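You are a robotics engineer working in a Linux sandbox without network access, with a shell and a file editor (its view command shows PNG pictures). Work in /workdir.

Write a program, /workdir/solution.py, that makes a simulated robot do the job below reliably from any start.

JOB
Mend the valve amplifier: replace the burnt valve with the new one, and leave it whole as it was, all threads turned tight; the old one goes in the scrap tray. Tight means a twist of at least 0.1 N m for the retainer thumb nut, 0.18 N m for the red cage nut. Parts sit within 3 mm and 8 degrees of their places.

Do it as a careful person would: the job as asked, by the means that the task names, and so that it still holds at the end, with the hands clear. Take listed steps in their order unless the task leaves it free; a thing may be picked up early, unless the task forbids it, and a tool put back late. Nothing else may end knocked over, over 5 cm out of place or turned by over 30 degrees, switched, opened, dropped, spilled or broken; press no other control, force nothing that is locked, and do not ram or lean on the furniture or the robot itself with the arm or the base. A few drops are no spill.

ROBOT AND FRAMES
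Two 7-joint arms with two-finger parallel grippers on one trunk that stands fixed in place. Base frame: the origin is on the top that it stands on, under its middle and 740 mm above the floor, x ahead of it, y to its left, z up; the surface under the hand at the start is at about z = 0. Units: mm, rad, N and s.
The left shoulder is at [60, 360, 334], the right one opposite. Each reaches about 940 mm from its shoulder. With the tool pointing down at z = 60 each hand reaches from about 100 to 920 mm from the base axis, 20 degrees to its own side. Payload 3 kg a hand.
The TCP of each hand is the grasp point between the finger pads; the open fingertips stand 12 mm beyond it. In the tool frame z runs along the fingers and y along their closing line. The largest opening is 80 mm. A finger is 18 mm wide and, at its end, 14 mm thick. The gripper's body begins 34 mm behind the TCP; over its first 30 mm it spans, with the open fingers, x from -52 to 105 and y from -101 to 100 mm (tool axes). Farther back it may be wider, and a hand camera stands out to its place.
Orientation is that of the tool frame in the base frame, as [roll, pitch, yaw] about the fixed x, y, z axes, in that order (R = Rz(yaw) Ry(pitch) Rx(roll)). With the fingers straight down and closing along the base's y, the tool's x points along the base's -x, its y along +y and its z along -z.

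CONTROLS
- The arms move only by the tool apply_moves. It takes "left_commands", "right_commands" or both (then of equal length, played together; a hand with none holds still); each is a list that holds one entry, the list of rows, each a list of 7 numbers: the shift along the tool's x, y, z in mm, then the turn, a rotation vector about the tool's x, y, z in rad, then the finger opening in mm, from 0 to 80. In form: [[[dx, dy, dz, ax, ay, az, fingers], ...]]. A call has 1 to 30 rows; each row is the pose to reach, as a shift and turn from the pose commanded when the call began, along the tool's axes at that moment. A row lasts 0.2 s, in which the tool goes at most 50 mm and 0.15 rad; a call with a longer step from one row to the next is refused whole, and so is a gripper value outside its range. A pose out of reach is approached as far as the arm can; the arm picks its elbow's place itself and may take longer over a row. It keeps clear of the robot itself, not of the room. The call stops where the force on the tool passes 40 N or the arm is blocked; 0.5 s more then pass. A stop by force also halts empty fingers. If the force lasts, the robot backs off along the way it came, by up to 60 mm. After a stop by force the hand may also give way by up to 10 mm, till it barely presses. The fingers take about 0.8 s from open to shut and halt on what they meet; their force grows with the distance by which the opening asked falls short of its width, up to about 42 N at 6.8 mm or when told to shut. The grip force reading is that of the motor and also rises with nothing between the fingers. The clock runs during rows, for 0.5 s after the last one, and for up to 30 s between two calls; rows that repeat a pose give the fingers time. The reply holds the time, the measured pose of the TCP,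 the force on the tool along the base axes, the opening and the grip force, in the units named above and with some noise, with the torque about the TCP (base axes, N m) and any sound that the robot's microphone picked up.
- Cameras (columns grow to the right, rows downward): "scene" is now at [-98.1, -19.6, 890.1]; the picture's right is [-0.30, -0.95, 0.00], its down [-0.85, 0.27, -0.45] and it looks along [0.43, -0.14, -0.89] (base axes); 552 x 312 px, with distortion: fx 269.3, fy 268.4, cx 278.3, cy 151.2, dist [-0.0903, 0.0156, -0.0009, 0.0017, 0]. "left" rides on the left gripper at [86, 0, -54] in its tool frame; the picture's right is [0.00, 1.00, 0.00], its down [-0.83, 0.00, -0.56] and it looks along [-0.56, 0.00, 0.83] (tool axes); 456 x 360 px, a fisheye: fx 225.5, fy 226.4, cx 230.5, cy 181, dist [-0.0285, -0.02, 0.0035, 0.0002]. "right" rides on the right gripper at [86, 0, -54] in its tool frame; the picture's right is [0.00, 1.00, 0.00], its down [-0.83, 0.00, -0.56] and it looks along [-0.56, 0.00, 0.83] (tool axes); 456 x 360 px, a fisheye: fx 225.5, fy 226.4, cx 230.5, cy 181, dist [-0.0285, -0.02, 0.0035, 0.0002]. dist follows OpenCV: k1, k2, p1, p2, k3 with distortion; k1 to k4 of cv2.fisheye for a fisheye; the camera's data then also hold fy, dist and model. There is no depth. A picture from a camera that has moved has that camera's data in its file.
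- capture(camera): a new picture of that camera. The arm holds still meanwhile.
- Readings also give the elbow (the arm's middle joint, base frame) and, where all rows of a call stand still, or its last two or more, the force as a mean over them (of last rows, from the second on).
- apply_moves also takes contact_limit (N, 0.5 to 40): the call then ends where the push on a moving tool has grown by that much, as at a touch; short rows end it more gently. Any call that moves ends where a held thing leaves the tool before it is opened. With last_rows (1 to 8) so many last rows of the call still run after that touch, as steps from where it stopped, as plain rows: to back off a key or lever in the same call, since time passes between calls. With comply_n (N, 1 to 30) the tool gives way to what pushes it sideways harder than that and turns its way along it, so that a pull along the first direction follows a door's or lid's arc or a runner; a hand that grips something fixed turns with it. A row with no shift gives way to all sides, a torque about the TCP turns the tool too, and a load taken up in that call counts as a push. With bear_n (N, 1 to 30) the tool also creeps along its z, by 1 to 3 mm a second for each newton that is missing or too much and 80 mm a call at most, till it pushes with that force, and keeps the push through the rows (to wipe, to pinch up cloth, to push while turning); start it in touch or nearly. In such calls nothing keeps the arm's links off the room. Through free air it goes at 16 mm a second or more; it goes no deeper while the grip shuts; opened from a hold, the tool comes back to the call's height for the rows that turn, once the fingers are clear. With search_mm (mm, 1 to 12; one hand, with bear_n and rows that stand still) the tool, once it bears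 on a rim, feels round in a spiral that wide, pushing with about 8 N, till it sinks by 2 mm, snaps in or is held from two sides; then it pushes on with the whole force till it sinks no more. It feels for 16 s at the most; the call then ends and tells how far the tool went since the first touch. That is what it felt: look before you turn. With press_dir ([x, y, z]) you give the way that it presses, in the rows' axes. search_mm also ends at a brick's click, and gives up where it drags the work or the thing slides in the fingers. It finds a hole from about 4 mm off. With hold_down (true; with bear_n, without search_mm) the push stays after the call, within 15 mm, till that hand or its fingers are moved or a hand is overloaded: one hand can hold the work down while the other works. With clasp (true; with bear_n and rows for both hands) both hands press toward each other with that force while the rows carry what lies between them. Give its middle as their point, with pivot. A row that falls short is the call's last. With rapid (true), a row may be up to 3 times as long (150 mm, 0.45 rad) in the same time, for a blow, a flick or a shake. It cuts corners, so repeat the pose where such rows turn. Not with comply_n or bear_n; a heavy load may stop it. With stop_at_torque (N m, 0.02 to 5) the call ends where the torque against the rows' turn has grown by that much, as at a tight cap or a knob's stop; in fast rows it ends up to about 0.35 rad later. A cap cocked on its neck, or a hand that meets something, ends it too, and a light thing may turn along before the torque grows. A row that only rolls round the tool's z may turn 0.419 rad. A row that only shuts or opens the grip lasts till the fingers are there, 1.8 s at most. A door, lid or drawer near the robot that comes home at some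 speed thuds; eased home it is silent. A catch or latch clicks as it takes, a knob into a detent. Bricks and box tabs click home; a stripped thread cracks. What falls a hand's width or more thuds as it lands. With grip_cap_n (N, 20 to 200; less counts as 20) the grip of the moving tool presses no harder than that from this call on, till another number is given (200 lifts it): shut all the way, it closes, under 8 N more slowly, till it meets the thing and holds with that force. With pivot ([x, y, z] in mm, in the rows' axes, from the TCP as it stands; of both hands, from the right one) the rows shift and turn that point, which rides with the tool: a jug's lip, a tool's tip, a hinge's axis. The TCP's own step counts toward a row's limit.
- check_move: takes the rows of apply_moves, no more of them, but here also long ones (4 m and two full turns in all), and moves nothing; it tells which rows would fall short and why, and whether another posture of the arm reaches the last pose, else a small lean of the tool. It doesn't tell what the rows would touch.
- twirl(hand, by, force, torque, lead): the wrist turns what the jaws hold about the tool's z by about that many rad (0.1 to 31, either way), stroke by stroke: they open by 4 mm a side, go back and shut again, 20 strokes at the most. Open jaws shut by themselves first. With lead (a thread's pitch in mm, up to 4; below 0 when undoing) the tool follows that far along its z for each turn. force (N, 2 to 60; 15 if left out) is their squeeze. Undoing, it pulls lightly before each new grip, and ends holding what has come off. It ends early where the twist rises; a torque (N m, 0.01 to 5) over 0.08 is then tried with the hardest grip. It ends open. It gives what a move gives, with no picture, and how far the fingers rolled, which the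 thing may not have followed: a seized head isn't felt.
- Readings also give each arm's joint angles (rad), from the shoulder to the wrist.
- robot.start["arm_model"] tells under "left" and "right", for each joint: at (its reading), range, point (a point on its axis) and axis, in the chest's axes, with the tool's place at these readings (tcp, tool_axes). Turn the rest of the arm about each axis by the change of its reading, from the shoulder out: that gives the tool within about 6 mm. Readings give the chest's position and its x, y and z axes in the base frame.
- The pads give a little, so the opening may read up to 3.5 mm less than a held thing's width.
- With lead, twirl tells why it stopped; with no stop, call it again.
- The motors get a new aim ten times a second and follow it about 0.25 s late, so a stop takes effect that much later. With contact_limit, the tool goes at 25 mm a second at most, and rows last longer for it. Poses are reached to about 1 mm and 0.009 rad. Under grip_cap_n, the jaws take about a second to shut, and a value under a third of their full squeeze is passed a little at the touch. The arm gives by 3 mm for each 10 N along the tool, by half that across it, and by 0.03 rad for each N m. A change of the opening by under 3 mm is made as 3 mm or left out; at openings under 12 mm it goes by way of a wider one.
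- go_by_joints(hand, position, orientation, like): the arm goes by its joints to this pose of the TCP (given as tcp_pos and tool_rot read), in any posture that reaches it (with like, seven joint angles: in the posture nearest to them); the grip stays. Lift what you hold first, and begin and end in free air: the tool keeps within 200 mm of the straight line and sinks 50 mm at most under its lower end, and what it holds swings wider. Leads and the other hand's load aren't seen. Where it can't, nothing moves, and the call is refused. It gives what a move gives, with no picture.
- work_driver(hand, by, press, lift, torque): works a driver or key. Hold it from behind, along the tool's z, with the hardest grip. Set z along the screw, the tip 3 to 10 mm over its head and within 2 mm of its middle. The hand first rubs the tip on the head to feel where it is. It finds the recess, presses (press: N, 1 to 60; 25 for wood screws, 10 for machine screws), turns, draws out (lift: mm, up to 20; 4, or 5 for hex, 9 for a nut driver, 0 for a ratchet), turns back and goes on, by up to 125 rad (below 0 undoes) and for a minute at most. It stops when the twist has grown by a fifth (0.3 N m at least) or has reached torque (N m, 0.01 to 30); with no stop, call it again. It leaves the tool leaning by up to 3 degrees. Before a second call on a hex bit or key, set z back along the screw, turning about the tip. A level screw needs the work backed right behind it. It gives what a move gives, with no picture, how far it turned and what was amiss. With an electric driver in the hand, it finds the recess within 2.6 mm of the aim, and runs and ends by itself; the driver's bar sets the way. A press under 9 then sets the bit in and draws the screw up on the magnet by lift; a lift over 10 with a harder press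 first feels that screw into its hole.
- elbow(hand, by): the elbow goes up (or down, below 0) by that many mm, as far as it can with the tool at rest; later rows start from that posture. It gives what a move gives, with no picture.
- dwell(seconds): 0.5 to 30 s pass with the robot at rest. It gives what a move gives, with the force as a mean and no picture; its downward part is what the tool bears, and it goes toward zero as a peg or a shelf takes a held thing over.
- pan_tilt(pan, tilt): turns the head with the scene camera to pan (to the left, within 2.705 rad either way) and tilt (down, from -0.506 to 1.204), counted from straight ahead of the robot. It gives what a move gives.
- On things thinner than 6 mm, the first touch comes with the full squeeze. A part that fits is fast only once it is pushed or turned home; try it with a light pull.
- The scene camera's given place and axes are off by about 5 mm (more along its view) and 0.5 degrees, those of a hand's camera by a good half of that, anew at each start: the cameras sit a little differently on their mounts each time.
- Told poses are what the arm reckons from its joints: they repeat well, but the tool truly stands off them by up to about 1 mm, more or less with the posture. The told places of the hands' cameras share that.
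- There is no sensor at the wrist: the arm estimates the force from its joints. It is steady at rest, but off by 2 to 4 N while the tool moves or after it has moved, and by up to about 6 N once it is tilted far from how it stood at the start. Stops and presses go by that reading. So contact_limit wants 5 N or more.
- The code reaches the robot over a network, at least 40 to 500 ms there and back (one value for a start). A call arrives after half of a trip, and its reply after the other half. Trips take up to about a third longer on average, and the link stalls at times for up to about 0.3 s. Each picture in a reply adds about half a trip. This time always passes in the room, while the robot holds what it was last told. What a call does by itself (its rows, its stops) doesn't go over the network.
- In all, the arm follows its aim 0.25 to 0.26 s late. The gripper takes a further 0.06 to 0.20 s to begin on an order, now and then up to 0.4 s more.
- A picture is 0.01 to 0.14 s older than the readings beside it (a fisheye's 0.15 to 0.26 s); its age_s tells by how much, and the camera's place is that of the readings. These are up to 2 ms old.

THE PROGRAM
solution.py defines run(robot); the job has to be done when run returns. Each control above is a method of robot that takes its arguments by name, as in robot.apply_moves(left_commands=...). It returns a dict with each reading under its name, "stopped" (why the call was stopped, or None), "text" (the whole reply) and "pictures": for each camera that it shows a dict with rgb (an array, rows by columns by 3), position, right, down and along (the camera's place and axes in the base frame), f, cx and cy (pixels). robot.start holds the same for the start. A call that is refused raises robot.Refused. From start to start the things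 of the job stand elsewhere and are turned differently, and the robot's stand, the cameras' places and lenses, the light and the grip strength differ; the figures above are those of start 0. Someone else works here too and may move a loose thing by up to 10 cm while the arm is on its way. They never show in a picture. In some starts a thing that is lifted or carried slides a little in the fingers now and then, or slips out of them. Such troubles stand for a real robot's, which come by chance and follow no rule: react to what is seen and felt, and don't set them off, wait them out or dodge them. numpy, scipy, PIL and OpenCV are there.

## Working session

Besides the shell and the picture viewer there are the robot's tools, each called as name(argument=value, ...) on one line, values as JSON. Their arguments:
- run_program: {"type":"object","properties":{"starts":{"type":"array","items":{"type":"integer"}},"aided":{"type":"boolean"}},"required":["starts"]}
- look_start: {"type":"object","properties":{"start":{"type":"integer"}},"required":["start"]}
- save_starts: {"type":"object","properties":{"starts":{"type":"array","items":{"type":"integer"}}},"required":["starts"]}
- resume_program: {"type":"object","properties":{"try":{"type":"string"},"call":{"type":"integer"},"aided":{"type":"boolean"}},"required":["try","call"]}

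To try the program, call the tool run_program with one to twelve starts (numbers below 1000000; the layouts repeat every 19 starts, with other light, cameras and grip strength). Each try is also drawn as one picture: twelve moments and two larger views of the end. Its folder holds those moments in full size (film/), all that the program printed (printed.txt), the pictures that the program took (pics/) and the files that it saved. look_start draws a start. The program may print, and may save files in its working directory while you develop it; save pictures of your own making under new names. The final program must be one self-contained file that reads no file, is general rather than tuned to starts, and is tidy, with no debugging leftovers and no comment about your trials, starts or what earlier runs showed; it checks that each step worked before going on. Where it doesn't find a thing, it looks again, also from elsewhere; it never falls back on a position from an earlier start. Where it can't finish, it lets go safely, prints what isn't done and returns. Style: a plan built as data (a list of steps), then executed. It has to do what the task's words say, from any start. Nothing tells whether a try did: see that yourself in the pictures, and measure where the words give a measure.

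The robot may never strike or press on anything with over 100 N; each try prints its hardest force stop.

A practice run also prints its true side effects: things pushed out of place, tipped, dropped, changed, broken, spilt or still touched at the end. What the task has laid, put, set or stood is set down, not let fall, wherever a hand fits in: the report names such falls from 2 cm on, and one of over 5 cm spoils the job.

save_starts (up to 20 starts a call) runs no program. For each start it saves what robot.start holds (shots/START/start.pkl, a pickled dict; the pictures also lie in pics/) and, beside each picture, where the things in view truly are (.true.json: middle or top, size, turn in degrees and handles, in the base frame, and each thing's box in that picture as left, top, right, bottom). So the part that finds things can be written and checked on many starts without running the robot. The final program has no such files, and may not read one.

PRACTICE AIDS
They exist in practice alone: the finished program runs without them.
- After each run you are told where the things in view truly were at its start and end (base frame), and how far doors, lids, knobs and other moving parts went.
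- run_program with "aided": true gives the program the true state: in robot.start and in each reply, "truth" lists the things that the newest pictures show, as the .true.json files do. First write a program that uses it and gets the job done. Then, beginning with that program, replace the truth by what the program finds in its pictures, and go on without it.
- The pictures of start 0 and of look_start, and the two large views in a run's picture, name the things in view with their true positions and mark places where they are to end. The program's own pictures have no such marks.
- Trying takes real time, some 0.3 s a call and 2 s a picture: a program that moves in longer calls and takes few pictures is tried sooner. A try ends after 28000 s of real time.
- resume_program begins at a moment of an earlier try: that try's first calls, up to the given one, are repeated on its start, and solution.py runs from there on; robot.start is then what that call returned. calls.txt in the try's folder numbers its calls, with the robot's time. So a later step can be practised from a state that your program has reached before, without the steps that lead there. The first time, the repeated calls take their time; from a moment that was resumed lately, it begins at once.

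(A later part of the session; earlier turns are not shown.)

```bash
cd /workdir; cat src/e_bench.py
```

```text
# ---------------------------------------------------------------- looking and getting about

class Bench:
    """What is known of the bench, and the ways to look at it and to move over it."""

    RIGHT_REST = (vec(300, -600, 400), pointing_down(0), [0.45, -1.2, -0.8, 2.47, -0.74, 1.69, -0.03])
    ELSEWHERE = [vec(0, 0, 0), vec(0, 130, 0), vec(0, -130, 0), vec(-110, 0, 0), vec(110, 0, 0)]
    GROUNDS = np.arange(0, 170, 7.5)        # the heights at which a fallen thing may have come to rest

    def __init__(self, robot):
        self.robot = robot
        self.left, self.right = Hand(robot, "left"), Hand(robot, "right")
        self.parts = make_parts()
        self.burnt, self.new = Valve("burnt valve", fitted=True), Valve("new valve", fitted=False)
        self.mount = np.zeros(6)
        self.post, self.yaw = None, 0.0
        self.tray, self.tray_rim = None, np.zeros((0, 3))
        self.leaflets = np.zeros((0, 3))
        self.table, self.room = None, None
        self.load = None            # the part or valve that is being carried
        self.side_grip = None       # how the left hand holds a valve, unless from the top
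        self.close_views = []
        self.mishaps = 0

    def at(self, back, left, z=0.0):
        return self.post + turn(UP * self.yaw) @ vec(back, left, z)

    def amplifier(self):
        things = self.parts["cage"], self.parts["retainer"], self.burnt, self.new
        body = np.vstack([CHASSIS, *(FITTED[thing.name] for thing in things if thing.fitted)])
        return body @ turn(UP * self.yaw).T + self.post

    def obstacles(self, but=None):
        known = [self.leaflets, self.tray_rim] + ([] if self.post is None else [self.amplifier()])
        return np.vstack(known + [part.body(*part.lying) for part in self.parts.values()
                                  if part.lying and part is not but])

    def shape(self):
        """The left hand and its load, as points in the tool's axes."""
        if isinstance(self.load, Part):
            load = [self.load.underside]
        elif self.load:
            load = [plate(-60, 60, 0, 0, 45) if self.side_grip else plate(0, 0, 0, 0, TOP_GRIP)]
        else:
            load = []
        return np.vstack([hand_points(self.left.opening), *load])

    def floor(self):
        return functools.partial(Terrain(self.obstacles()).floor, self.shape())

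    def roomy(self, position, axes):
        """Whether a pose suits the arm, and keeps the hand off the other arm and out of the room behind the leaflet."""
        points, wrist = position + self.shape() @ axes.T, position - 280 * axes[:, 2]
        return (Hand.FOLDED - 10 < np.linalg.norm(wrist - SHOULDERS["left"]) < 805
                and apart(points[points[:, 2] < 420], SHOULDERS["right"]).min(initial=100) > 50
                and (self.post is None or ((points - self.post) @ heading(self.yaw)).max() < 412))

    def routes(self, position, axes):
        """Ways to a pose over all that is in the way, the best first: round tall things if that stays lower."""
        floor = self.floor()
        routes = {bow: self.left.route(position, axes, floor, bow) for bow in (0, 0.12, -0.12, 0.24, -0.24)}
        cost = {bow: np.mean([point[2] for point, _ in route]) + 120 * abs(bow) for bow, route in routes.items()}
        return [routes[bow] for bow in sorted(cost, key=cost.get)]

    def way_to(self, position, axes):
        """The best route that the arm can follow, if there is one."""
        routes = self.routes(position, axes)[:3] if self.roomy(position, axes) else []
        return next(filter(self.left.reaches, routes), None)

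    def move(self, position, axes):
        routes = self.routes(position, axes)
        self.left.follow(next(filter(self.left.reaches, routes), routes[0]))

    def move_to_first(self, poses):
        """Go to the first of the poses that the arm can get to. Returns it, or None."""
        for pose in itertools.islice(poses, 24):
            route = self.way_to(*pose)
            if route:
                with contextlib.suppress(OutOfReach):
                    self.left.follow(route)
                    return pose
        return None

    def view(self):
        return View(self.left.picture(), self.mount)

    def overlook(self, point, height, yaw=None, slant=0.0):
        """A view from above a point, or at a slant, the hand turned and raised as the room and its reach ask.
        After each mishap it prefers another side."""
        if yaw is None:
            far = apart(point, SHOULDERS["left"]) > 560
            yaw = self.left.bearing(point) - (rad(170) if far else 0)
        floor, poses = self.floor(), []
        for lift, swing in itertools.product((0, 60, 130, 220), np.roll((0, -45, 45, -90, 90, 180), -self.mishaps)):
            axes = pointing_down(yaw + rad(swing), rad(15) - 0.4 * slant)
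            aside = math.tan(slant) * (height + lift - point[2]) * heading(yaw + rad(swing))
            position = level(point - aside, height + lift) - axes @ CAMERA
            if (self.left.can_turn_to(yaw + rad(swing), position) and position[2] > floor(position, axes)
                    and self.roomy(position, axes)):
                poses.append((position, axes))
        self.move_to_first(poses)
        return self.view()

    def search(self, name, around, height, finder):
        """What the finder makes of the first view, from above a place or from beside it, that shows the thing."""
        for offset in self.ELSEWHERE:
            found = finder(self.overlook(around + offset, height), around + offset / 2)
            if found:
                return found
        raise Trouble(f"the {name} is not found")

    def note_leaflets(self, view, around):
        """Whatever is pale behind the amplifier counts as a tall card that leans back."""
        feet = pale_things(view, around)
        behind = (feet - self.post) @ heading(self.yaw)
        feet = feet[(behind > 148) & (behind < 270)]
        self.leaflets = np.vstack([self.leaflets, columns(feet, 265, 0.33 * heading(self.yaw))])

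    def likely_amplifiers(self):
        yield from red_spots(View(self.robot.start["pictures"]["scene"]))
        self.left.travel(vec(330, 560, 420), pointing_down(0), 400)
        for pan in (0.0, 0.5, -0.5):
            self.robot.pan_tilt(pan=pan, tilt=1.05)
            yield from red_spots(View(self.robot.capture(camera="scene")["pictures"]["scene"]))

    def sight_closed_amplifier(self, view, around, reach):
        """The red nut's top and the amplifier's yaw, if the view shows the nut on the cage."""
        nut, cage = self.parts["red cage nut"], self.parts["cage"]
        for top, _ in nut.sightings(view, level(around, nut.seated + nut.top), reach):
            for _, yaw in cage.sightings(view, level(top, cage.seated + cage.top), 6, rad(-90), rad(80)):
                return top, yaw + rad(90)
        return None

    def find_amplifier(self):
        self.right.travel(*self.RIGHT_REST[:2])
        self.right.swing_to(*self.RIGHT_REST)
        for guess in self.likely_amplifiers():
            first = self.overlook(guess, 410, 0.0)
            found = self.sight_closed_amplifier(first, guess, 60)
            if found:
                break
        else:
            raise Trouble("the amplifier is not found")
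        top, self.yaw = found
        self.post = level(top, 0)
        low, high = self.left.yaw_range(top)
        pictures = [first.picture]
        for share, height, overhead in ((0.95, 300, True), (0.75, 215, False), (0.55, 300, True),
                                        (0.35, 400, True), (0.2, 215, False), (0.1, 300, True)):
            axes = pointing_down(low + share * (high - low), rad(15) * overhead)
            if self.move_to_first([(level(top, height) - axes @ CAMERA * overhead, axes)]):
                pictures.append(self.left.picture())
        self.mount, top = calibrate(pictures, self.parts["red cage nut"], top)
        self.post = level(top, 0)
        found = self.sight_closed_amplifier(View(first.picture, self.mount), top, 10)
        if not found:
            raise Trouble("the cage is not seen well enough")
        self.yaw = found[1]

    def look_round(self):
        """Find the leaflet, the free room on the table and the scrap tray."""
        for side in (self.at(110, -250), self.at(140, 370)):
            view = self.overlook(side, 460)
            self.note_leaflets(view, side)
        self.table, self.room = free_room(view, self.at(150, 460))
        self.tray = self.at(30, 260)
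        self.locate_tray()

    def free_spots(self, handy, size, part=None):
        """Free places on the table near a handy one for a thing of that size, with its yaw, the best first.
        A stray part gets a wider choice and more room."""
        others, choices = self.obstacles(but=part), []
        reach, ample, turns = (180, 60, range(0, 360, 30)) if part and part.astray else (90, 25, (0, 90, 180))
        tall, others = others[others[:, 2] > 230], np.unique(np.round(others[:, :2] / 2) * 2, axis=0)
        for turned, *shift in itertools.product(turns, *[range(-reach, reach + 1, reach // 6)] * 2):
            spot, yaw = self.at(*np.add(handy[:2], shift)), self.yaw + handy[2] + rad(turned)
            spine = spot + np.linspace(-0.5, 0.5, 9)[:, None] * (size[0] - size[1]) * heading(yaw)
            gap = min(self.table.lookup(self.room, spine).min(), off_line(others, spine[0], spine[-1]).min())
            if gap > size[1] / 2 + 8:
                room = min(gap - size[1] / 2, ample) + 2 * apart(tall, spot).min(initial=168)   # for the forearm
                choices.append((room - 0.2 * np.hypot(*shift) - 0.09 * turned, spot, yaw))
        return [choice[1:] for choice in sorted(choices, key=lambda choice: -choice[0])]

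    def locate_tray(self):
        found = find_tray(self.overlook(self.tray, 380), self.tray, 100)
        self.tray, self.tray_rim = found or self.search(
            "scrap tray", self.tray, 500, lambda view, around: find_tray(view, around, 300))

    def centre_on(self, nut):
        """Look at a nut on its thread and set the amplifier's place by it. Returns the nut's top."""
        top = self.at(0, nut.seat, nut.on_thread + nut.top)
        barely_on = nut.undone > 4 * TURN
        for aside, height in zip(self.ELSEWHERE[:3], (140, 200, 200)):
            view = self.overlook(top + aside / 2, top[2] + height, self.yaw - rad(45))
            for seen, _ in nut.sightings(view, top, 25)[:1]:
                if apart(seen, top) < (5 if barely_on else 25):
                    self.post = self.post + level(seen - top, 0)
                    return seen
        if barely_on:
            nut.lying, nut.astray = (top, self.yaw), True
        raise Trouble(f"the {nut.name} is not seen on its thread")

    def square_up(self):
        """Set the amplifier's place and yaw by the two thumb nuts."""
        outer, inner = self.parts["outer thumb nut"], self.parts["inner thumb nut"]
        middle = self.at(0, SOCKET, outer.seated + outer.top)

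        def both(view, around):
            tops = [top for top, _ in outer.sightings(view, around, 110)]
            for pair in itertools.permutations(tops, 2):
                if (abs(apart(*pair) - (inner.seat - outer.seat)) < 3
                        and abs(wrap(angle_of(pair[1] - pair[0]) - rad(90) - self.yaw)) < rad(20)):
                    return [fit_disc(view, top, outer.radius, outer.colour)[0] for top in pair]
            return None

        first, second = self.search("pair of thumb nuts", middle, 315, both)
        self.yaw = angle_of(second - first) - rad(90)
        self.post = level(first + second, 0) / 2 - SOCKET * heading(self.yaw + rad(90))

    def twins(self, thing):
        """Where the things are that could be taken for this one."""
        if isinstance(thing, Valve):
            return [other.lying[0] for other in (self.burnt, self.new) if other is not thing and other.lying]
        return [other.lying[0] if other.lying else self.at(0, other.seat, other.seated + other.top)
                for other in self.parts.values() if other is not thing and other.size == thing.size]

    def sight(self, part, view, reach, doubt):
        """A standing part's place in a view, near where it was."""
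        found = part.sightings(view, part.lying[0], reach, part.lying[1], doubt)
        return [sighting for sighting in found if all(apart(sighting[0], twin) > 10 for twin in self.twins(part))]

    def glance_at(self, part, reach):
        top, yaw = part.lying
        return self.sight(part, self.overlook(top, top[2] + 110 + 0.6 * part.size[0], yaw), reach, rad(8))

    def views_round(self, point, height, base):
        return [self.overlook(point + base * vec(*offset, 0), height) for offset in ((-0.5, 1), (-0.5, -1), (0, 0))]

    def shunned(self, thing, mistaken=()):
        """Points below which a loose thing cannot be."""
        spread = solid(*[(-0.35 * thing.size[0], 0.35 * thing.size[0])] * 2, 0)
        return np.vstack([self.leaflets, self.amplifier(),
                          *(place + spread + UP * 35 for place in [*self.twins(thing), *mistaken])])

    def examine(self, thing, place, ground):
        """How a loose thing lies, from close above a place and a ground that it is thought to be on."""
        self.close_views = self.views_round(place, ground + thing.height + 115 + thing.size[0], 20 + thing.size[0] / 4)
        grounds = [0] if ground < 9 and apart(place, self.tray) > 70 else ground + np.arange(-8, 9, 2)
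        for reach in (40, 4):
            seen = find_loose(thing, self.close_views, place, reach, grounds, self.shunned(thing))
            place = seen.position
        return seen if seen.score > thing.least_score else None

    def upside_down(self, nut, top):
        for side in (0, 90, -90):
            view = self.overlook(top, top[2] + 110, self.left.yaw + rad(side), slant=rad(40))
            for rim, _ in nut.sightings(view, top, 8)[:1]:
                return nut.shows_collar(view, rim)
        return False

    def seek(self, thing, places, grounds):
        """Find a loose thing: where it was last, or else by wide views of the places and close looks at the guesses."""
        seen = thing.lying and self.examine(thing, thing.lying[0], thing.lying[0][2] - thing.height)
        if seen:
            return seen
        for place in places:
            views, mistaken = self.views_round(place, 300 + thing.size[0], 50), []
            for _ in range(2):
                guess = find_loose(thing, views, place, 160, grounds, self.shunned(thing, mistaken))
                if guess.score < thing.least_score - 0.15:
                    break
                seen = self.examine(thing, guess.position, guess.ground)
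                if seen:
                    return seen
                mistaken.append(guess.position)
        raise Trouble(f"the {thing.name} is not found")

    def round_about(self, thing):
        """Places to look for a thing that has strayed."""
        last = thing.lying[0]
        places = [self.at(40, -60), self.at(80, 200), self.at(180, 440), self.at(-110, 0), self.at(20, -230)]
        return [last] + sorted(places, key=lambda place: apart(place, last))

    def locate_valve(self, valve):
        """Find a loose valve. Returns the points of all that stands near it."""
        if valve.lying:
            seen = self.seek(valve, self.round_about(valve), self.GROUNDS)
        else:
            places = [(20, -170), (-100, -60), (60, -330), (0, 230), (200, 420)]
            seen = self.seek(valve, [self.at(*place) for place in places], [0])
        valve.lying = seen.position, seen.yaw
        return np.vstack([self.obstacles(), wooden_things(self.close_views[-1], seen.position)])
```

```bash
cd /workdir; cat src/f_job.py | head -330
```

```text
# ---------------------------------------------------------------- the work

class Job(Bench):
    """The steps. Each one can be begun again after a mishap, from the state that things are then in."""

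    SOCKET_YAW = rad(-52)           # the hand's yaw at the socket, between the studs and clear of the post
    MEETING = vec(450, 0, 400)      # the tips of a valve's pins while it changes hands
    UPRIGHT = np.array([UP, (-1, 0, 0), (0, -1, 0)]).T
    HOLDER_AXES = np.array([-UP, (-1, 0, 0), (0, 1, 0)]).T
    HOLDER_JOINTS = [0.63, -0.26, -0.14, 2.61, 1.92, 1.2, -2.43]
    GIVER_JOINTS = {1: [0.24, -0.44, -0.05, 2.7, 1.68, 1.4, 0.86], -1: [0.31, -0.44, -0.12, 2.7, 1.67, 1.38, -2.28]}
    ABOVE_MEETING = (MEETING + vec(0, 150, 130), pointing_down(math.pi), [0.5, -0.3, 0, 2.0, 0, 1.45, -2.6])

    # ---- taking and setting down

    def close_on(self, thing, position, width, squeeze=HARDEST, slack=2.5, deeper=0.0):
        """From a pose just short of a thing, go in carefully and grip it.
        The hand may end short of the place by the slack, and goes deeper down if the ground allows."""
        hand = self.left
        hand.settle(hand.aim, hand.aim_axes)
        if hand.feel(position, step=3.5) and np.linalg.norm(hand.pos - position) > 2.5:
            hand.go(position, step=2.5, contact_limit=6)
            if np.linalg.norm(hand.pos - position) > slack:
                raise Trouble(f"the fingers meet something on their way to the {thing.name}")
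        if deeper and hand.feel(position - UP * deeper, limit=6):
            hand.go(hand.pos + UP * 1.5)
        if not hand.grip(width, squeeze):
            raise Trouble(f"the {thing.name} is not between the fingers")

    def lift(self, thing, height):
        self.load = thing
        self.left.go(self.left.aim + UP * height, step=5)

    def release(self, gap, retreat):
        self.left.resync()
        self.left.fingers(gap)
        self.load = None
        self.left.back_off(retreat, step=12)

    def reach_test(self, frame, stretch=0.0):
        """A test whether the wrist and the arm allow a grip. It asks the robot once for grips that are alike."""
        known = {}

        def test(grip):
            position, axes = grip.pose(*frame)
            kind = grip.side, grip.pitch, grip.lean, grip.spin, grip.width
            if kind not in known:
                known[kind] = (self.left.can_turn_to(swing_and_yaw(axes)[1], position, stretch)
                               and all(self.way_to(position - back * axes[:, 2], axes) for back in (0, 36)))
            return known[kind]

        return test

    def approach(self, frame, grip):
        """Go to the pose just short of a grip. Returns the grip's place."""
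        position, axes = grip.pose(*frame)
        self.left.opening = grip.gap
        self.move(position - (36 - grip.short) * axes[:, 2], axes)
        return position

    def handiest_yaw(self, part):
        """The first of the hand's yaws that leaves it room at a standing part, if any does."""
        (top, yaw), obstacles = part.lying, self.obstacles(but=part)
        position = top - UP * part.top
        room = {way: min(10, clearance(position, pointing_down(way), part.gap, obstacles))
                for way in part.hand_yaws(yaw)
                if self.left.can_turn_to(way, top) and self.roomy(position, pointing_down(way))}
        return max(room, key=room.get) if max(room.values(), default=0) > 3 else None

    def parking_poses(self, part, height, tilt, lie):
        """Poses just over free places of the table at which the open hand has room. If it is known in which aspect
        the part will lie, and at which yaw from the hand's, first come those that leave room for the next grip."""
        obstacles, spots = self.obstacles(but=part), self.free_spots(part.parking, part.size, part)

        def suits(position, axes):
            return (self.left.can_turn_to(swing_and_yaw(axes)[1], position) and self.left.tilts_easily(position, axes)
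                    and self.roomy(position, axes))

        def way_on(spot, yaw, least):
            frame = level(spot, lie[0].middle), lying_axes(yaw + lie[1])
            grips = [grip for grip in onward_grips(part, lie[0]) if suits(*replace(grip, short=36).pose(*frame))]
            return any(suits(*grip.pose(*frame)) for grip in fitting(grips, frame, 0, obstacles, least))

        for (least, onward), (spot, yaw) in itertools.product(((12, lie), (4, lie), (4, None)), spots):
            pose = level(spot, height), pointing_down(yaw, tilt)
            if suits(*pose) and clearance(*pose, part.gap, obstacles) > least:
                if not onward or way_on(spot, yaw, least):
                    yield pose[0] + UP * 25, pose[1]

    def park(self, part, tilt=0.0, lie=None):
        """Set the part in the hand down on the table. If it hangs on end, the hand stays higher."""
        hand, leeway = self.left, 8 if part.astray else 0
        body = hand_points(part.gap)
        lowest = 1 - (body[body[:, 2] < 0] @ pointing_down(0, tilt)[2]).min()
        height = max(part.standing, lowest)
        for _ in range(3):
            if not self.move_to_first(self.parking_poses(part, height, tilt, lie)):
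                break
            spot = level(hand.aim, max(lowest, height - 1.5 - leeway))
            hand.feel(spot)
            if hand.pos[2] < height + 12:
                part.lying = level(spot, part.height), hand.yaw
                self.release(part.gap, part.top + 25 + 3 * leeway)
                return
            self.room[apart(self.table.points, spot) < 40] = 0
        raise Trouble(f"there is no free place for the {part.name}")

    def retrieve(self, part):
        """Find a part that has strayed. Unless it sits in its place or stands in the open, set it down anew."""
        seen = self.seek(part, self.round_about(part), self.GROUNDS)
        yaw = part.lying[1]
        if isinstance(part, Cover):
            yaw += wrap(2 * (seen.yaw - yaw)) / 2
            if seen.ground > 2:     # only on the table does its height tell which way up it is
                seen.aspect = part.aspects[0]
        elif not seen.aspect.rightings and self.upside_down(part, seen.position):
            seen.aspect = replace(seen.aspect, rightings=NUT_RIGHTINGS)
        part.lying = level(seen.position, seen.ground + part.height), yaw
        if not seen.aspect.rightings:
            if apart(seen.position, self.at(0, part.seat)) < 4 and -4 < seen.ground + part.standing - part.seated < 10:
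                part.lying, part.astray = None, False
                return
            if seen.ground < 2 and self.handiest_yaw(part) is not None and self.glance_at(part, 8):
                part.astray = False
                return
        self.set_down_anew(part, seen)

    def set_down_anew(self, part, seen):
        """Take a stray part as it lies, tip it toward upright if the hand has room for that, and park it."""
        aspect, obstacles = seen.aspect, self.obstacles(but=part)
        frame = level(seen.position, seen.ground + aspect.middle), lying_axes(seen.yaw)
        grips = [grip for kind in (onward_grips, plain_grips)
                 for grip in fitting(kind(part, aspect), frame, seen.ground, obstacles, 2.5)
                 if self.left.tilts_easily(*grip.pose(*frame))]
        grip = next(filter(self.reach_test(frame, rad(20)), grips), None)
        if not grip:
            raise Trouble(f"there is no room for the fingers at the {part.name}")
        self.close_on(part, self.approach(frame, grip), grip.width, slack=8, deeper=7 * (seen.ground > 2))
        self.lift(part, 30)
        turned = math.pi * (grip.side > 0) + grip.spin * (not grip.tip)
        if grip.tip:    # a nut that is upside down first comes to lie on its side
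            aspect = part.aspects[0 if aspect.span else 1]
        self.park(part, grip.side * (grip.tip - grip.pitch), (aspect, turned))

    def locate(self, part):
        """Make sure where a part that is off the amplifier stands."""
        for _ in range(8):
            if not part.lying:
                return
            if part.astray:
                self.retrieve(part)
                continue
            found = self.glance_at(part, 15)
            part.lying = found[0] if found else part.lying
            if found and self.handiest_yaw(part) is not None:
                return
            part.astray = True
        raise Trouble(f"the {part.name} does not come to stand in the open")

    def take(self, part):
        """Pick a part up from the table, after a last look that it is still there."""
        top = part.lying[0]
        self.left.opening = part.gap
        self.move(top + UP * 20, pointing_down(self.handiest_yaw(part)))
        if not any(apart(seen, top) < 10 for seen, _ in self.sight(part, self.view(), 12, rad(4))):
            raise Trouble(f"the {part.name} is no longer where it stood")
        self.close_on(part, top - UP * part.top, part.size[1])
        self.lift(part, 25)

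    def lower_onto(self, goal, axes, press):
        """Lower the load onto a post or into a socket. Returns whether it had to feel for the way."""
        hand = self.left
        self.move(level(goal, max(goal[2] + 22, self.floor()(goal, axes))), axes)
        hand.settle(level(goal, hand.aim[2]), axes)
        if not hand.feel(goal + UP * 20, step=5):
            hand.settle(goal + UP * 20, axes)
        hand.feel(goal - UP * 1.5)
        if hand.pos[2] < goal[2] + 2.5:
            return False
        hand.play([[0] * 7] * 3, bear_n=press, search_mm=4)
        return True

    def is_down(self, goal):
        """Whether the load has gone into its place. It may have slid down a little in the fingers."""
        felt_it_sink = "sank" in (self.left.reply["stopped"] or "")
        return self.left.pos[2] < goal[2] + (12.5 if felt_it_sink else 10)

    # ---- cage and retainer

    def lift_off(self, name):
        cover = self.parts[name]
        if not cover.lying:
            self.left.opening = cover.gap
            self.move(self.at(0, cover.seat, 195), pointing_down(self.yaw - rad(90)))
            self.close_on(cover, self.at(0, cover.seat, cover.seated), cover.size[1])
            self.lift(cover, 40)
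            self.park(cover)
        self.locate(cover)
        if not cover.lying:
            raise Trouble(f"the {name} is back on the amplifier")

    def put_back(self, name):
        cover = self.parts[name]
        self.locate(cover)
        if cover.lying:
            goal, yaw = self.at(0, cover.seat, cover.seated), self.yaw - rad(90)
            self.take(cover)
            self.lower_onto(goal, pointing_down(yaw), 7)
            if not self.is_down(goal):
                raise Trouble(f"the {name} does not go down into its place")
            cover.lying = goal + UP * cover.top, yaw
            self.release(cover.gap, 50)
            cover.astray = not self.glance_at(cover, 3)
            if cover.astray:
                raise Trouble(f"the {name} is not seen in its place")
            cover.lying = None

    # ---- nuts

    def sweep(self, nut):
        low, high = self.left.yaw_range(self.at(0, nut.seat))
        return (max(low, self.yaw + nut.sweep[0]), min(high, self.yaw + nut.sweep[1])) if nut.sweep else (low, high)

    def grip_on_thread(self, nut, yaw, squeeze):
        top = self.centre_on(nut)
        self.left.opening = nut.gap
        self.move(top + UP * 22, pointing_down(yaw))
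        self.close_on(nut, level(top, max(nut.lowest, nut.on_thread)), nut.size[1], squeeze)

    def turn_nut(self, nut, start, end, squeeze):
        hand = self.left
        hand.wind_back(start, nut.gap, max(nut.lowest, nut.on_thread))
        if not hand.grip(nut.size[1], squeeze):
            raise Trouble(f"the {nut.name} is not between the fingers")
        hand.roll_to(end)
        nut.undone += end - start

    def comes_up(self):
        """Pull lightly on the nut in the fingers. If its thread holds it, ease off again."""
        hand = self.left
        start, goal = hand.aim, hand.pos + UP * 3.5
        hand.go(start + UP * 3.5)
        if hand.pos[2] > goal[2] - 1.3 and not hand.feel(start + UP * 12):
            return True
        hand.go(start)
        return False

    def undo(self, name):
        nut = self.parts[name]
        if not nut.lying:
            low, high = self.sweep(nut)
            self.grip_on_thread(nut, low, HARDEST)
            while not (nut.undone > 4.5 * TURN and self.comes_up()):
                if nut.undone > 10 * TURN:
                    nut.undone = 0.0
                    raise Trouble(f"the {name} does not come off")
                self.turn_nut(nut, low, high, HARDEST)
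            nut.undone = min(nut.undone, nut.THREAD)
            self.lift(nut, 10)
            self.park(nut)
        self.locate(nut)
        if not nut.lying:
            raise Trouble(f"the {name} is back on its thread")

    def start_thread(self, nut):
        hand, (_, high) = self.left, self.sweep(nut)
        self.take(nut)
        goal = self.at(0, nut.seat, nut.on_thread)
        felt_about = self.lower_onto(goal, pointing_down(high), 6)
        taken = hand.pos[2] > goal[2] - 2.5
        if taken and not (felt_about and hand.pos[2] < goal[2] + 2):
            hand.go(hand.pos - UP * 1.5)
            hand.roll_to(high - rad(110))
            taken = not self.comes_up()
            nut.undone -= taken * rad(110)
        if not taken:
            nut.astray = True
            raise Trouble(f"the {nut.name} does not take its thread")
        nut.lying = None
        self.release(nut.gap, 25)

    def tighten(self, nut):
        """Turn a nut on by short strokes till the twist is well over the one asked for.
        If the fingers slip before that, a smaller margin has to do."""
        hand, slips = self.left, 0
        for _ in range(22):
            hand.wind_back(self.yaw - rad(45), nut.gap, max(nut.lowest, nut.on_thread))
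            tight, seated = hand.twirl(1.4, nut.tight * (1.4 if slips < 2 else 1.1), nut.pitch)
            nut.undone = max(0, nut.undone - 1.4)
            slips += seated
            if tight:
                return
        raise Trouble(f"the {nut.name} does not come tight")

    def do_up(self, name):
        nut = self.parts[name]
        self.locate(nut)
        if nut.lying:
            self.start_thread(nut)
        low, high = self.sweep(nut)
        self.grip_on_thread(nut, high, 20)
        while nut.undone > 0.85 * TURN:
            self.turn_nut(nut, high, max(low, high - nut.undone + 0.8 * TURN), 20)
        self.tighten(nut)
        nut.undone = 0.0
        self.left.back_off(30)

    # ---- valves

    def draw_out(self, valve, obstacles):
        """Pinch a hemmed-in valve high up and draw it along the table into the open."""
        hand, (pins, axes) = self.left, valve.frame()
        reached = functools.lru_cache(None)(lambda *shift: self.reach_test((pins + shift, axes)))
        for pinch, shift in drags(valve, obstacles):
            if reached(0, 0, 0)(pinch) and reached(*shift)(pinch):
                break
        else:
            raise Trouble(f"there is no room for the fingers at the {valve.name}")
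        position = self.approach(valve.frame(), pinch)
        hand.settle(hand.aim, hand.aim_axes)
        hand.feel(position)
        try:
            hand.fingers(pinch.bite * pinch.width - 3.5, grip_cap_n=20)
        except Trouble:     # the fingers rode up its round sides: they bear on it instead
            hand.feel(position)
        hand.feel(position + shift + UP, step=4, limit=12)
        valve.lying = valve.lying[0] + level(hand.pos - position, 0), valve.lying[1]
        self.release(pinch.gap, 30)
```

```bash
cd /workdir; sed -n 330,600p src/f_job.py
```

```text
        self.release(pinch.gap, 30)

    def pick_up(self, valve):
        """Take a lying valve by its glass from the side, and change to a grip from its top."""
        for _ in range(4):
            obstacles = self.locate_valve(valve)
            grips = valve_grips(valve, obstacles, (55, 50, 60, 65), (0,), 2.5)
            grip = next(filter(self.reach_test(valve.frame()), grips), None)
            if grip:
                break
            self.draw_out(valve, obstacles)
        else:
            raise Trouble(f"the {valve.name} does not come into the open")
        self.close_on(valve, self.approach(valve.frame(), grip), GLASS, 30)
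        self.side_grip = grip
        self.lift(valve, 30)
        self.move(self.MEETING + vec(0, 150, 60), pointing_down(rad(-90)))
        square = SideGrip(grip.along, grip.side, 0, 0, grip.short).pose(self.MEETING + vec(0, 90, 0), self.UPRIGHT)
        self.left.swing_to(*square, self.GIVER_JOINTS[grip.side])
        self.right.fingers(52)
        self.right.swing_to(self.MEETING + vec(0, -60, BASE_GRIP), self.HOLDER_AXES, self.HOLDER_JOINTS)
        self.left.settle(*SideGrip(grip.along, grip.side, grip.pitch, 0, grip.short).pose(self.MEETING, self.UPRIGHT))
        self.hold_base()
        self.left.fingers(44)
        self.side_grip = None
        self.left.back_off(40, step=15)
        self.point_down()
        self.take_from_top(rad(-180))

    def point_down(self):
        """From a level pose at the meeting place, draw the left hand back and turn its fingers down."""
        self.left.go(level(self.MEETING + vec(0, 90, 0), self.left.aim[2]))
        self.left.swing_to(*self.ABOVE_MEETING)

    def hold_base(self):
        self.right.settle(self.MEETING + vec(0, -32, BASE_GRIP), self.HOLDER_AXES)
        self.right.feel(self.MEETING + vec(0, -4, BASE_GRIP), step=4)
        if not self.right.grip(BASE, 30):
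            raise Trouble("the right hand misses the valve's base")

    def take_from_top(self, yaw):
        """The left hand takes the upright valve from the right one, which then draws back."""
        position = self.MEETING + UP * TOP_GRIP
        self.left.opening = 42
        self.left.travel(position + UP * 34, pointing_down(yaw), position[2] + 50)
        self.close_on(self.load, position, GLASS)
        self.right.fingers(52)
        self.right.back_off(45, step=15)

    def change_grip(self, mark, wanted):
        """Take the valve anew, so that its mark, counted from the left hand's yaw, comes to the wanted heading."""
        hand, facing = self.left, rad(90)       # away from the right hand
        hand.roll_to(wrap(facing - mark, np.mean(hand.yaw_range(self.MEETING))))
        self.hold_base()
        hand.fingers(42)
        hand.back_off(34, step=12)
        self.take_from_top(facing - wanted)

    def turn_mark(self):
        """Bring the mark into the camera's view, and from there to where it will face the amplifier's front."""
        hand, in_view = self.left, math.pi
        for _ in range(4):
            mark = find_mark(self.view(), hand.pos - UP * TOP_GRIP)
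            mark = in_view + TURN / 3 if mark is None else mark - hand.yaw
            if abs(wrap(mark - in_view)) < rad(56):
                return self.change_grip(mark, math.pi - self.SOCKET_YAW)
            self.change_grip(mark, in_view)
        raise Trouble("the valve's mark is not found")

    def rest_right(self):
        if self.right.pos[1] > -300:
            self.right.go(level(self.MEETING + vec(0, -130, 0), self.right.aim[2]))
            self.right.swing_to(*self.RIGHT_REST)

    def lay_down(self, valve, floor):
        """Lay a valve that is held from its top: slanted far over, pins first."""
        hand, slant, obstacles, poses = self.left, rad(54), self.obstacles(), []
        for yaw in np.radians(np.arange(-30, 121, 10)):
            position = (floor + (TOP_GRIP * math.sin(slant) - 38) * heading(yaw)
                        + (TOP_GRIP * math.cos(slant) + 7) * UP)
            axes = pointing_down(yaw, slant)
            room = (min(30, clearance(position, axes, 44, obstacles[obstacles[:, 2] > 35]))
                    + 3 * min(3, clearance(position, axes, 44, obstacles)))
            poses.append((room - abs(yaw - rad(45)), yaw, position, axes))
        for _, yaw, position, axes in sorted(poses, key=lambda pose: -pose[0]):
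            if self.way_to(position, axes):
                break
        else:
            raise Trouble(f"the arm cannot lay the {valve.name} down")
        self.move(position + UP * 45, axes)
        hand.feel(position - UP * 5, limit=6)
        if hand.pos[2] > position[2] + 14:
            raise Trouble(f"the {valve.name} meets something on its way down")
        valve.lying = level(floor, 15), yaw
        self.release(44, 35)

    def pull_out(self, valve, twist=0.0):
        self.left.opening = 42
        self.move(self.at(0, SOCKET, 175), pointing_down(self.yaw + self.SOCKET_YAW + twist))
        valve.fitted = not valve.lying      # one that fell over the socket is felt for here only once
        self.close_on(valve, self.at(0, SOCKET, SOCKET_GRIP), GLASS)
        valve.fitted = False
        self.lift(valve, 35)

    def plug_in(self, valve, twist=0.0):
        hand, goal = self.left, self.at(0, SOCKET, SOCKET_GRIP)
        for more in (0, rad(9), rad(-9)):
            self.lower_onto(goal + UP * 4, pointing_down(self.yaw + self.SOCKET_YAW + twist + more), 10)
            if self.is_down(goal):
                hand.play([[0] * 7] * 8, bear_n=30)
                if "snap" in hand.reply["text"] or hand.pos[2] < goal[2] + 0.5:
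                    valve.fitted, valve.lying = True, None
                    return self.release(42, 55)
            hand.go(goal + UP * 40, step=8)
        raise Trouble(f"the {valve.name} does not go into the socket")

    def skew_in_socket(self):
        """How far the mark of the valve in the socket is turned from the amplifier's front."""
        for back, swing in ((-5, 0), (-30, 0), (0, -25), (0, 25)):
            if self.move_to_first([(self.at(back, SOCKET, 190), pointing_down(self.yaw + rad(swing)))]):
                mark = find_mark(self.view(), self.at(0, SOCKET, SOCKET_GRIP - TOP_GRIP))
                if mark is not None:
                    return wrap(mark - self.yaw - math.pi)
        raise Trouble("the mark of the valve in the socket is not seen")

    def scrap_burnt_valve(self):
        valve = self.burnt
        if valve.fitted:
            self.pull_out(valve)
        elif apart(valve.lying[0], self.tray) > 35:
            self.pick_up(valve)
            self.rest_right()
        if self.load:
            self.locate_tray()
            self.lay_down(valve, self.tray)
            self.locate_tray()
        self.locate_valve(valve)
        if apart(valve.lying[0], self.tray) > 35:
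            raise Trouble("the burnt valve lies beside the tray")

    def fit_new_valve(self):
        valve = self.new
        if not valve.fitted:
            self.pick_up(valve)
            self.turn_mark()
            self.rest_right()
            self.plug_in(valve)
        for _ in range(3):
            skew = 0.0 if valve.lying else self.skew_in_socket()
            if abs(skew) < rad(5.5) and not valve.lying:
                return
            self.pull_out(valve, skew / 2)
            self.plug_in(valve, -skew / 2)
        raise Trouble("the new valve does not sit straight")

    # ---- mishaps

    def lay_flat(self, hand, valve, grip):
        """Lay a valve that is held from the side back where it lay."""
        position, axes = grip.pose(*valve.frame())
        hand.travel(position + UP * 40, axes, 340)
        hand.feel(position - UP * 2)
        hand.fingers(grip.gap)
        hand.back_off(40)

    def note_fall(self, thing):
        """A thing has left the fingers: it is first looked for right below them."""
        fell = self.left.pos
        if isinstance(thing, Part):
            over_seat = apart(fell, self.at(0, thing.seat)) < 8
            thing.lying = level(fell, thing.seated + thing.top if over_seat else thing.height), self.left.yaw
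            thing.astray = True
        else:
            thing.lying = level(fell, thing.height), self.left.yaw
            thing.fitted = apart(fell, self.at(0, SOCKET)) < 8 and fell[2] < SOCKET_GRIP + 25

    def free_hands(self):
        """Set down what is held, or note where it fell, and draw back."""
        left, right, load = self.left, self.right, self.load
        if load and not (left.carried_width or right.carried_width):
            self.note_fall(load)
        if not left.carried_width:
            left.fingers(min(80, left.read("grip_width") + 12))
            left.back_off(30, step=10)
        if not right.carried_width and right.pos[1] > -300:
            right.fingers(52)
            self.rest_right()
        if left.axes[2, 2] > -0.55 and left.pos[2] > 350:
            self.point_down()
        elif abs(left.read("joint angles")[4]) > 1.4:       # the wrist has turned over
            with contextlib.suppress(OutOfReach):
                left.go(level(left.aim, self.MEETING[2]))
            left.swing_to(*self.ABOVE_MEETING)
        if isinstance(load, Part) and left.carried_width:
            self.park(load)
        elif left.carried_width and self.side_grip:
            self.lay_flat(left, load, self.side_grip)
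        elif left.carried_width and load:
            self.lay_down(load, self.free_spots((150, 470, 0), (85, 32))[0][0])
        elif right.carried_width:
            left.travel(self.MEETING + vec(0, 200, 130), pointing_down(0), self.MEETING[2] + 130)
            right.swing_to(*self.RIGHT_REST)
            self.lay_flat(right, load, SideGrip(BASE_GRIP, -1, 0, 0, 4))
            right.travel(*self.RIGHT_REST[:2], 400)
        elif left.carried_width:
            self.release(left.read("grip_width") + 12, 30)
        self.load = self.side_grip = None

    def draw_back(self):
        self.left.go(level(self.left.aim, max(self.left.aim[2], 330)))

    def attempt(self, step, *names):
        """Do a step, and after a mishap do it again. Returns whether it was done."""
        for self.mishaps in range(4):
            try:
                step(self, *names)
                return True
            except (Trouble, self.robot.Refused) as mishap:
                print(f"Mishap: {mishap}.")
            for _ in range(2):
                try:
                    self.free_hands()
                    break
                except (Trouble, self.robot.Refused) as mishap:
                    print(f"Mishap while freeing the hands: {mishap}.")
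            else:
                break
        return False


PLAN = [
    ("find the amplifier", Job.find_amplifier),
    ("find the scrap tray and room for the parts", Job.look_round),
    ("undo the red cage nut", Job.undo, "red cage nut"),
    ("lift off the cage", Job.lift_off, "cage"),
    ("find the thumb nuts", Job.square_up),
    ("undo the outer thumb nut", Job.undo, "outer thumb nut"),
    ("undo the inner thumb nut", Job.undo, "inner thumb nut"),
    ("lift off the retainer", Job.lift_off, "retainer"),
    ("lay the burnt valve in the scrap tray", Job.scrap_burnt_valve),
    ("plug in the new valve", Job.fit_new_valve),
    ("put the retainer back", Job.put_back, "retainer"),
    ("tighten the outer thumb nut", Job.do_up, "outer thumb nut"),
    ("tighten the inner thumb nut", Job.do_up, "inner thumb nut"),
    ("find the thumb nuts again", Job.square_up),
    ("put the cage back", Job.put_back, "cage"),
    ("tighten the red cage nut", Job.do_up, "red cage nut"),
    ("take the hands clear", Job.draw_back),
]


def run(robot):
    job = Job(robot)
    for number, (_, step, *names) in enumerate(PLAN):
        if not job.attempt(step, *names):
            job.attempt(Job.draw_back)
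            print("Not done: " + "; ".join(title for title, *_ in PLAN[number:-1]) + ".")
            return
    print("The amplifier is mended.")
```

```bash
cd /workdir; cat src/a_core.py
```

```text
"""Replace the burnt valve of the amplifier with the new one and put everything else back.

The left hand does the work, guided by its own camera. The right hand holds the new valve
while the left one changes its grip. Lengths are in mm, angles in rad, in the base frame.
"""
import contextlib
import functools
import itertools
import math
from dataclasses import dataclass, replace

import cv2
import numpy as np
from scipy.optimize import least_squares, minimize
from scipy.spatial.transform import Rotation

rad = math.radians
TURN = 2 * math.pi
UP = np.array([0.0, 0.0, 1.0])
TOOL_DOWN = np.diag([-1.0, 1.0, -1.0])
SHOULDERS = {"left": np.array([60.0, 360.0, 334.0]), "right": np.array([60.0, -360.0, 334.0])}
CAMERA = np.array([86.0, 0.0, -54.0])       # a hand's camera in its tool frame
TIP = 12.0                                  # the fingertips stand this far beyond the TCP
HARDEST = 200                               # the grip cap that leaves the full squeeze


class Trouble(Exception):
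    """A step did not work out."""


class OutOfReach(Trouble):
    """An arm fell short of a pose."""


# ---------------------------------------------------------------- geometry

def vec(*values):
    return np.array(values, float)


def heading(angle):
    return vec(math.cos(angle), math.sin(angle), 0.0)


def angle_of(direction):
    return math.atan2(direction[1], direction[0])


def wrap(angle, near=0.0):
    return near + (angle - near + math.pi) % TURN - math.pi


def turn(rotation_vector):
    return Rotation.from_rotvec(rotation_vector).as_matrix()


def rotvec(matrix):
    return Rotation.from_matrix(matrix).as_rotvec()


def roll_pitch_yaw(axes):
    yaw = angle_of(axes[:, 0])
    rest = turn(-UP * yaw) @ axes
    return [math.atan2(-rest[1, 2], rest[1, 1]), math.atan2(-rest[2, 0], rest[0, 0]), yaw]


def level(point, z):
    return vec(point[0], point[1], z)


def apart(points, point):
    """Distance as seen from above."""
    return np.linalg.norm(points[..., :2] - point[:2], axis=-1)


def off_line(points, start, end):
    """Distance, as seen from above, from the stretch between two points."""
    way, offsets = (end - start)[:2], points[..., :2] - start[:2]
    share = np.clip(offsets @ way / (way @ way + 1e-9), 0, 1)
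    return np.linalg.norm(offsets - share[..., None] * way, axis=-1)


def pointing_down(yaw, tilt=0.0):
    """Tool axes. At yaw 0 the fingers close along y, the camera toward the robot; tilt lifts the camera."""
    return turn(UP * yaw) @ TOOL_DOWN @ turn(vec(0, tilt, 0))


def swing_and_yaw(axes):
    """Split tool axes into a yaw about the vertical and the swing away from it that follows."""
    across = np.cross(-UP, axes[:, 2])
    size = np.linalg.norm(across)
    swing = across * math.atan2(size, -axes[2, 2]) / (size + 1e-12)
    return swing, angle_of(-turn(swing).T @ axes[:, 0])


def leg(start, start_axes, end, end_axes, step):
    """Poses along a straight line, close enough together to be rows."""
    spin = rotvec(start_axes.T @ end_axes)
    count = max(1, math.ceil(np.linalg.norm(end - start) / step), math.ceil(np.linalg.norm(spin) / 0.145))
    return [(start + share * (end - start), start_axes @ turn(share * spin))
            for share in np.arange(1, count + 1) / count]


# ---------------------------------------------------------------- hands

class Hand:
    """One arm. It keeps the commanded pose (the aim), as all rows count from there."""

    WRIST = (rad(-186), rad(94))        # the left tool's yaw, counted from the arm's bearing
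    CAUGHT = 0.75                       # no roll needs this much torque
    FOLDED = 335.0                      # nearer to its shoulder the hand may meet the robot's body

    def __init__(self, robot, side):
        self.robot, self.side = robot, side
        self.sign = 1 if side == "left" else -1
        self.reply = robot.start
        self.opening = 80.0
        self.carried_width = None
        self.resync()

    def read(self, name):
        return np.array(self.reply[f"{self.side}_{name}"], float)

    @property
    def pos(self):
        return self.read("tcp_pos")

    @property
    def axes(self):
        return Rotation.from_euler("xyz", self.read("tool_rot")).as_matrix()

    @property
    def yaw(self):
        """The commanded yaw, unwrapped as the wrist stands."""
        near = self.bearing(self.aim) + self.sign * self.read("joint angles")[6]
        return wrap(swing_and_yaw(self.aim_axes)[1], near)

    def resync(self):
        self.aim, self.aim_axes = self.pos, self.axes

    def bearing(self, point):
        return angle_of(point - SHOULDERS[self.side])

    def yaw_range(self, point):
        return sorted(self.bearing(point) + self.sign * end for end in self.WRIST)

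    def can_turn_to(self, yaw, point, stretch=0.0):
        low, high = self.yaw_range(point)
        return low - stretch <= wrap(yaw, (low + high) / 2) <= high + stretch

    def tilts_easily(self, position, axes):
        """Low over the table, the wrist allows a far tilt only away from the shoulder."""
        tilt = np.linalg.norm(axes[:2, 2])
        return tilt < 0.47 or -axes[:, 2] @ heading(self.bearing(position)) > 0.55 * tilt

    def play(self, rows, **options):
        """Run rows. Returns whether a touch that was asked for ended them."""
        rows = [[float(value) for value in row] for row in rows]
        self.reply = self.robot.apply_moves(**{self.side + "_commands": [rows]}, **options)
        stopped = self.reply["stopped"]
        self.opening = rows[-1][6]
        self.aim = self.aim + self.aim_axes @ rows[-1][:3]
        self.aim_axes = self.aim_axes @ turn(rows[-1][3:6])
        miss = max(np.linalg.norm(self.pos - self.aim), 100 * np.linalg.norm(rotvec(self.axes.T @ self.aim_axes)))
        if stopped or "bear_n" in options or miss > 6:
            self.resync()
        if self.carried_width and ("held thing" in (stopped or "") or not self.holds(self.carried_width)):
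            self.carried_width = None
            raise Trouble(f"the {self.side} hand lost what it held")
        if stopped and not options.keys() & {"contact_limit", "bear_n"}:
            raise Trouble(stopped)
        if not stopped and miss > (6 if "out of reach" in self.reply["text"] else 25) and "bear_n" not in options:
            raise OutOfReach(f"the {self.side} arm falls short")
        return bool(stopped)

    def row_to(self, position, axes):
        return [*(self.aim_axes.T @ (position - self.aim)), *rotvec(self.aim_axes.T @ axes), self.opening]

    def follow(self, poses, **options):
        """Pass through (position, axes) poses, one to a row."""
        while poses:
            rows = [self.row_to(*pose) for pose in poses[:30]]
            rows = list(itertools.takewhile(lambda row: np.linalg.norm(row[3:6]) < 2.6, rows))
            poses = poses[len(rows):]
            if self.play(rows, **options):
                return True
        return False

    def go(self, position, axes=None, step=30.0, **options):
        axes = self.aim_axes if axes is None else axes
        return self.follow(leg(self.aim, self.aim_axes, position, axes, step), **options)

    def feel(self, position, step=2.5, limit=8):
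        """Creep toward a place. Returns whether the hand met something on the way."""
        return self.go(position, step=step, contact_limit=limit)

    def back_off(self, distance, step=25.0):
        self.go(self.aim - distance * self.aim_axes[:, 2], step=step)

    def route(self, position, axes, floor=lambda *pose: 0.0, bow=0.0):
        """Poses that lead up, across and down. On the way the hand turns as the wrist allows,
        stays above the floor, a function of its pose, and swerves sideways by that share of the distance."""
        way = level(position - self.aim, 0)
        swing, yaw = swing_and_yaw(self.aim_axes)[0], self.yaw
        end_swing, end_yaw = swing_and_yaw(axes)
        end_yaw = wrap(end_yaw, np.mean(self.yaw_range(position)))
        angle, length = abs(end_yaw - yaw) + np.linalg.norm(end_swing - swing), np.linalg.norm(way)
        shares = np.linspace(0, 1, 1 + max(1, math.ceil(length * (1 + abs(bow)) / 36), math.ceil(angle / 0.145)))
        shoulder = level(SHOULDERS[self.side], 0)
        points = self.aim + np.outer(shares, way) + np.outer(bow * np.sin(math.pi * shares), np.cross(UP, way))
        radii = apart(points, shoulder)
        least = np.interp(shares, (0, 0.2, 0.8, 1), np.minimum((radii[0], np.inf, np.inf, radii[-1]), self.FOLDED))
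        points = shoulder + (points - shoulder) * np.maximum(least / radii, 1)[:, None]
        track = [(point, turn(swing + share * (end_swing - swing)) @ pointing_down(yaw + share * (end_yaw - yaw)))
                 for point, share in zip(points, shares)]
        heights = np.maximum([floor(*pose) for pose in track], min(self.aim[2], position[2]))
        heights[[0, -1]] = np.maximum(heights[[0, -1]], (self.aim[2], position[2]))
        heights = (heights - 0.8 * length * np.abs(shares - shares[:, None])).max(axis=1)
        tops = [(level(point, height), turned) for (point, turned), height in zip(track, heights)]
        across = [pose for start, end in zip(tops[:1] + tops, tops + tops[-1:]) for pose in leg(*start, *end, 48)]
        near = level(position, min(heights[-1], position[2] + 36))
        return (leg(self.aim, self.aim_axes, *tops[0], 30) + across
                + leg(*tops[-1], near, axes, 30) + leg(near, axes, position, axes, 12))

    def reaches(self, poses):
        rows = np.array([self.row_to(*pose) for pose in poses[::-3][::-1][-30:]])
        for before, spin in zip(rows[:, 3:6], rows[1:, 3:6]):
            if np.linalg.norm(spin - before) > math.pi:     # past a half turn, the turn goes on the same way round
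                spin *= 1 - TURN / np.linalg.norm(spin)
        return "fall short" not in self.robot.check_move(**{self.side + "_commands": [rows.tolist()]})["text"]

    def travel(self, position, axes, height=0.0):
        self.follow(self.route(position, axes, lambda *pose: height))

    def swing_to(self, position, axes, joints):
        """Go to a pose in the posture nearest to the given joint angles, or else straight there."""
        try:
            self.reply = self.robot.go_by_joints(hand=self.side, position=position.tolist(),
                                                 orientation=roll_pitch_yaw(axes), like=joints)
        except self.robot.Refused:
            self.go(position, axes)
        self.resync()
        if np.linalg.norm(self.pos - position) > 10:
            raise Trouble(f"the {self.side} arm did not reach its posture")

    def settle(self, position, axes):
        """Take up a pose in free air exactly. The arm ignores tiny steps, so it comes from behind."""
        behind = position - 4 * axes[:, 2]
        for _ in range(3):
            self.follow(leg(self.aim, self.aim_axes, behind, axes, 25) + [(behind, axes)] + [(position, axes)] * 2)
            miss = self.pos - position
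            if np.linalg.norm(miss) < 0.5:
                return
            self.aim = self.aim + 0.8 * miss
        if np.linalg.norm(miss) > 3:
            raise Trouble(f"the {self.side} hand cannot take up its pose")

    def holds(self, width):
        return abs(self.read("grip_width") - width) < 4.5

    def fingers(self, opening, **options):
        self.carried_width, shutting = None, opening < self.read("grip_width")
        try:
            self.play([[0, 0, 0, 0, 0, 0, opening]], **options)
        except Trouble:     # a jolt as the fingers let go halts them
            if shutting:
                raise
            self.play([[0, 0, 0, 0, 0, 0, opening]], **options)

    def grip(self, width, squeeze):
        """Shut the fingers. Returns whether they hold something that wide."""
        self.fingers(0, grip_cap_n=squeeze)
        self.carried_width = width if self.holds(width) else None
        return self.carried_width is not None

    def roll_rows(self, yaw, opening, shift=(0, 0, 0)):
        angle = yaw - self.yaw
        return [[*shift, 0, 0, -part, opening]
                for part in np.linspace(0, angle, 1 + max(1, math.ceil(abs(angle) / 0.41)))[1:]]

    def roll_to(self, yaw):
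        self.play(self.roll_rows(yaw, self.opening), stop_at_torque=self.CAUGHT)

    def wind_back(self, yaw, opening, height):
        """Open, take up the height, yield a little to a sideways push and roll to a yaw."""
        push = level(self.read("force"), 0)
        shift = self.aim_axes.T @ (UP * (height - self.aim[2]) + 0.07 * push * (np.linalg.norm(push) > 5))
        self.carried_width = None
        self.play([[0, 0, 0, 0, 0, 0, opening], [*shift, 0, 0, 0, opening]]
                  + self.roll_rows(yaw, opening, shift), stop_at_torque=self.CAUGHT)
        if np.linalg.norm(self.pos - self.aim) > 2.5:
            raise Trouble("the open fingers catch on something")

    def twirl(self, angle, torque, pitch):
        """Turn a nut in with a light grip, and on with the hardest one once it meets its seat.
        Returns whether the twist rose to the torque, and whether the seat was felt at all."""
        self.reply = self.robot.twirl(hand=self.side, by=angle, force=20, torque=torque, lead=pitch)
        self.opening, self.carried_width = float(self.read("grip_width")), None
        self.resync()
        return "torque asked for" in (self.reply["stopped"] or ""), self.reply["strokes"] > 1

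    def picture(self):
        return self.robot.capture(camera=self.side)["pictures"][self.side]
```

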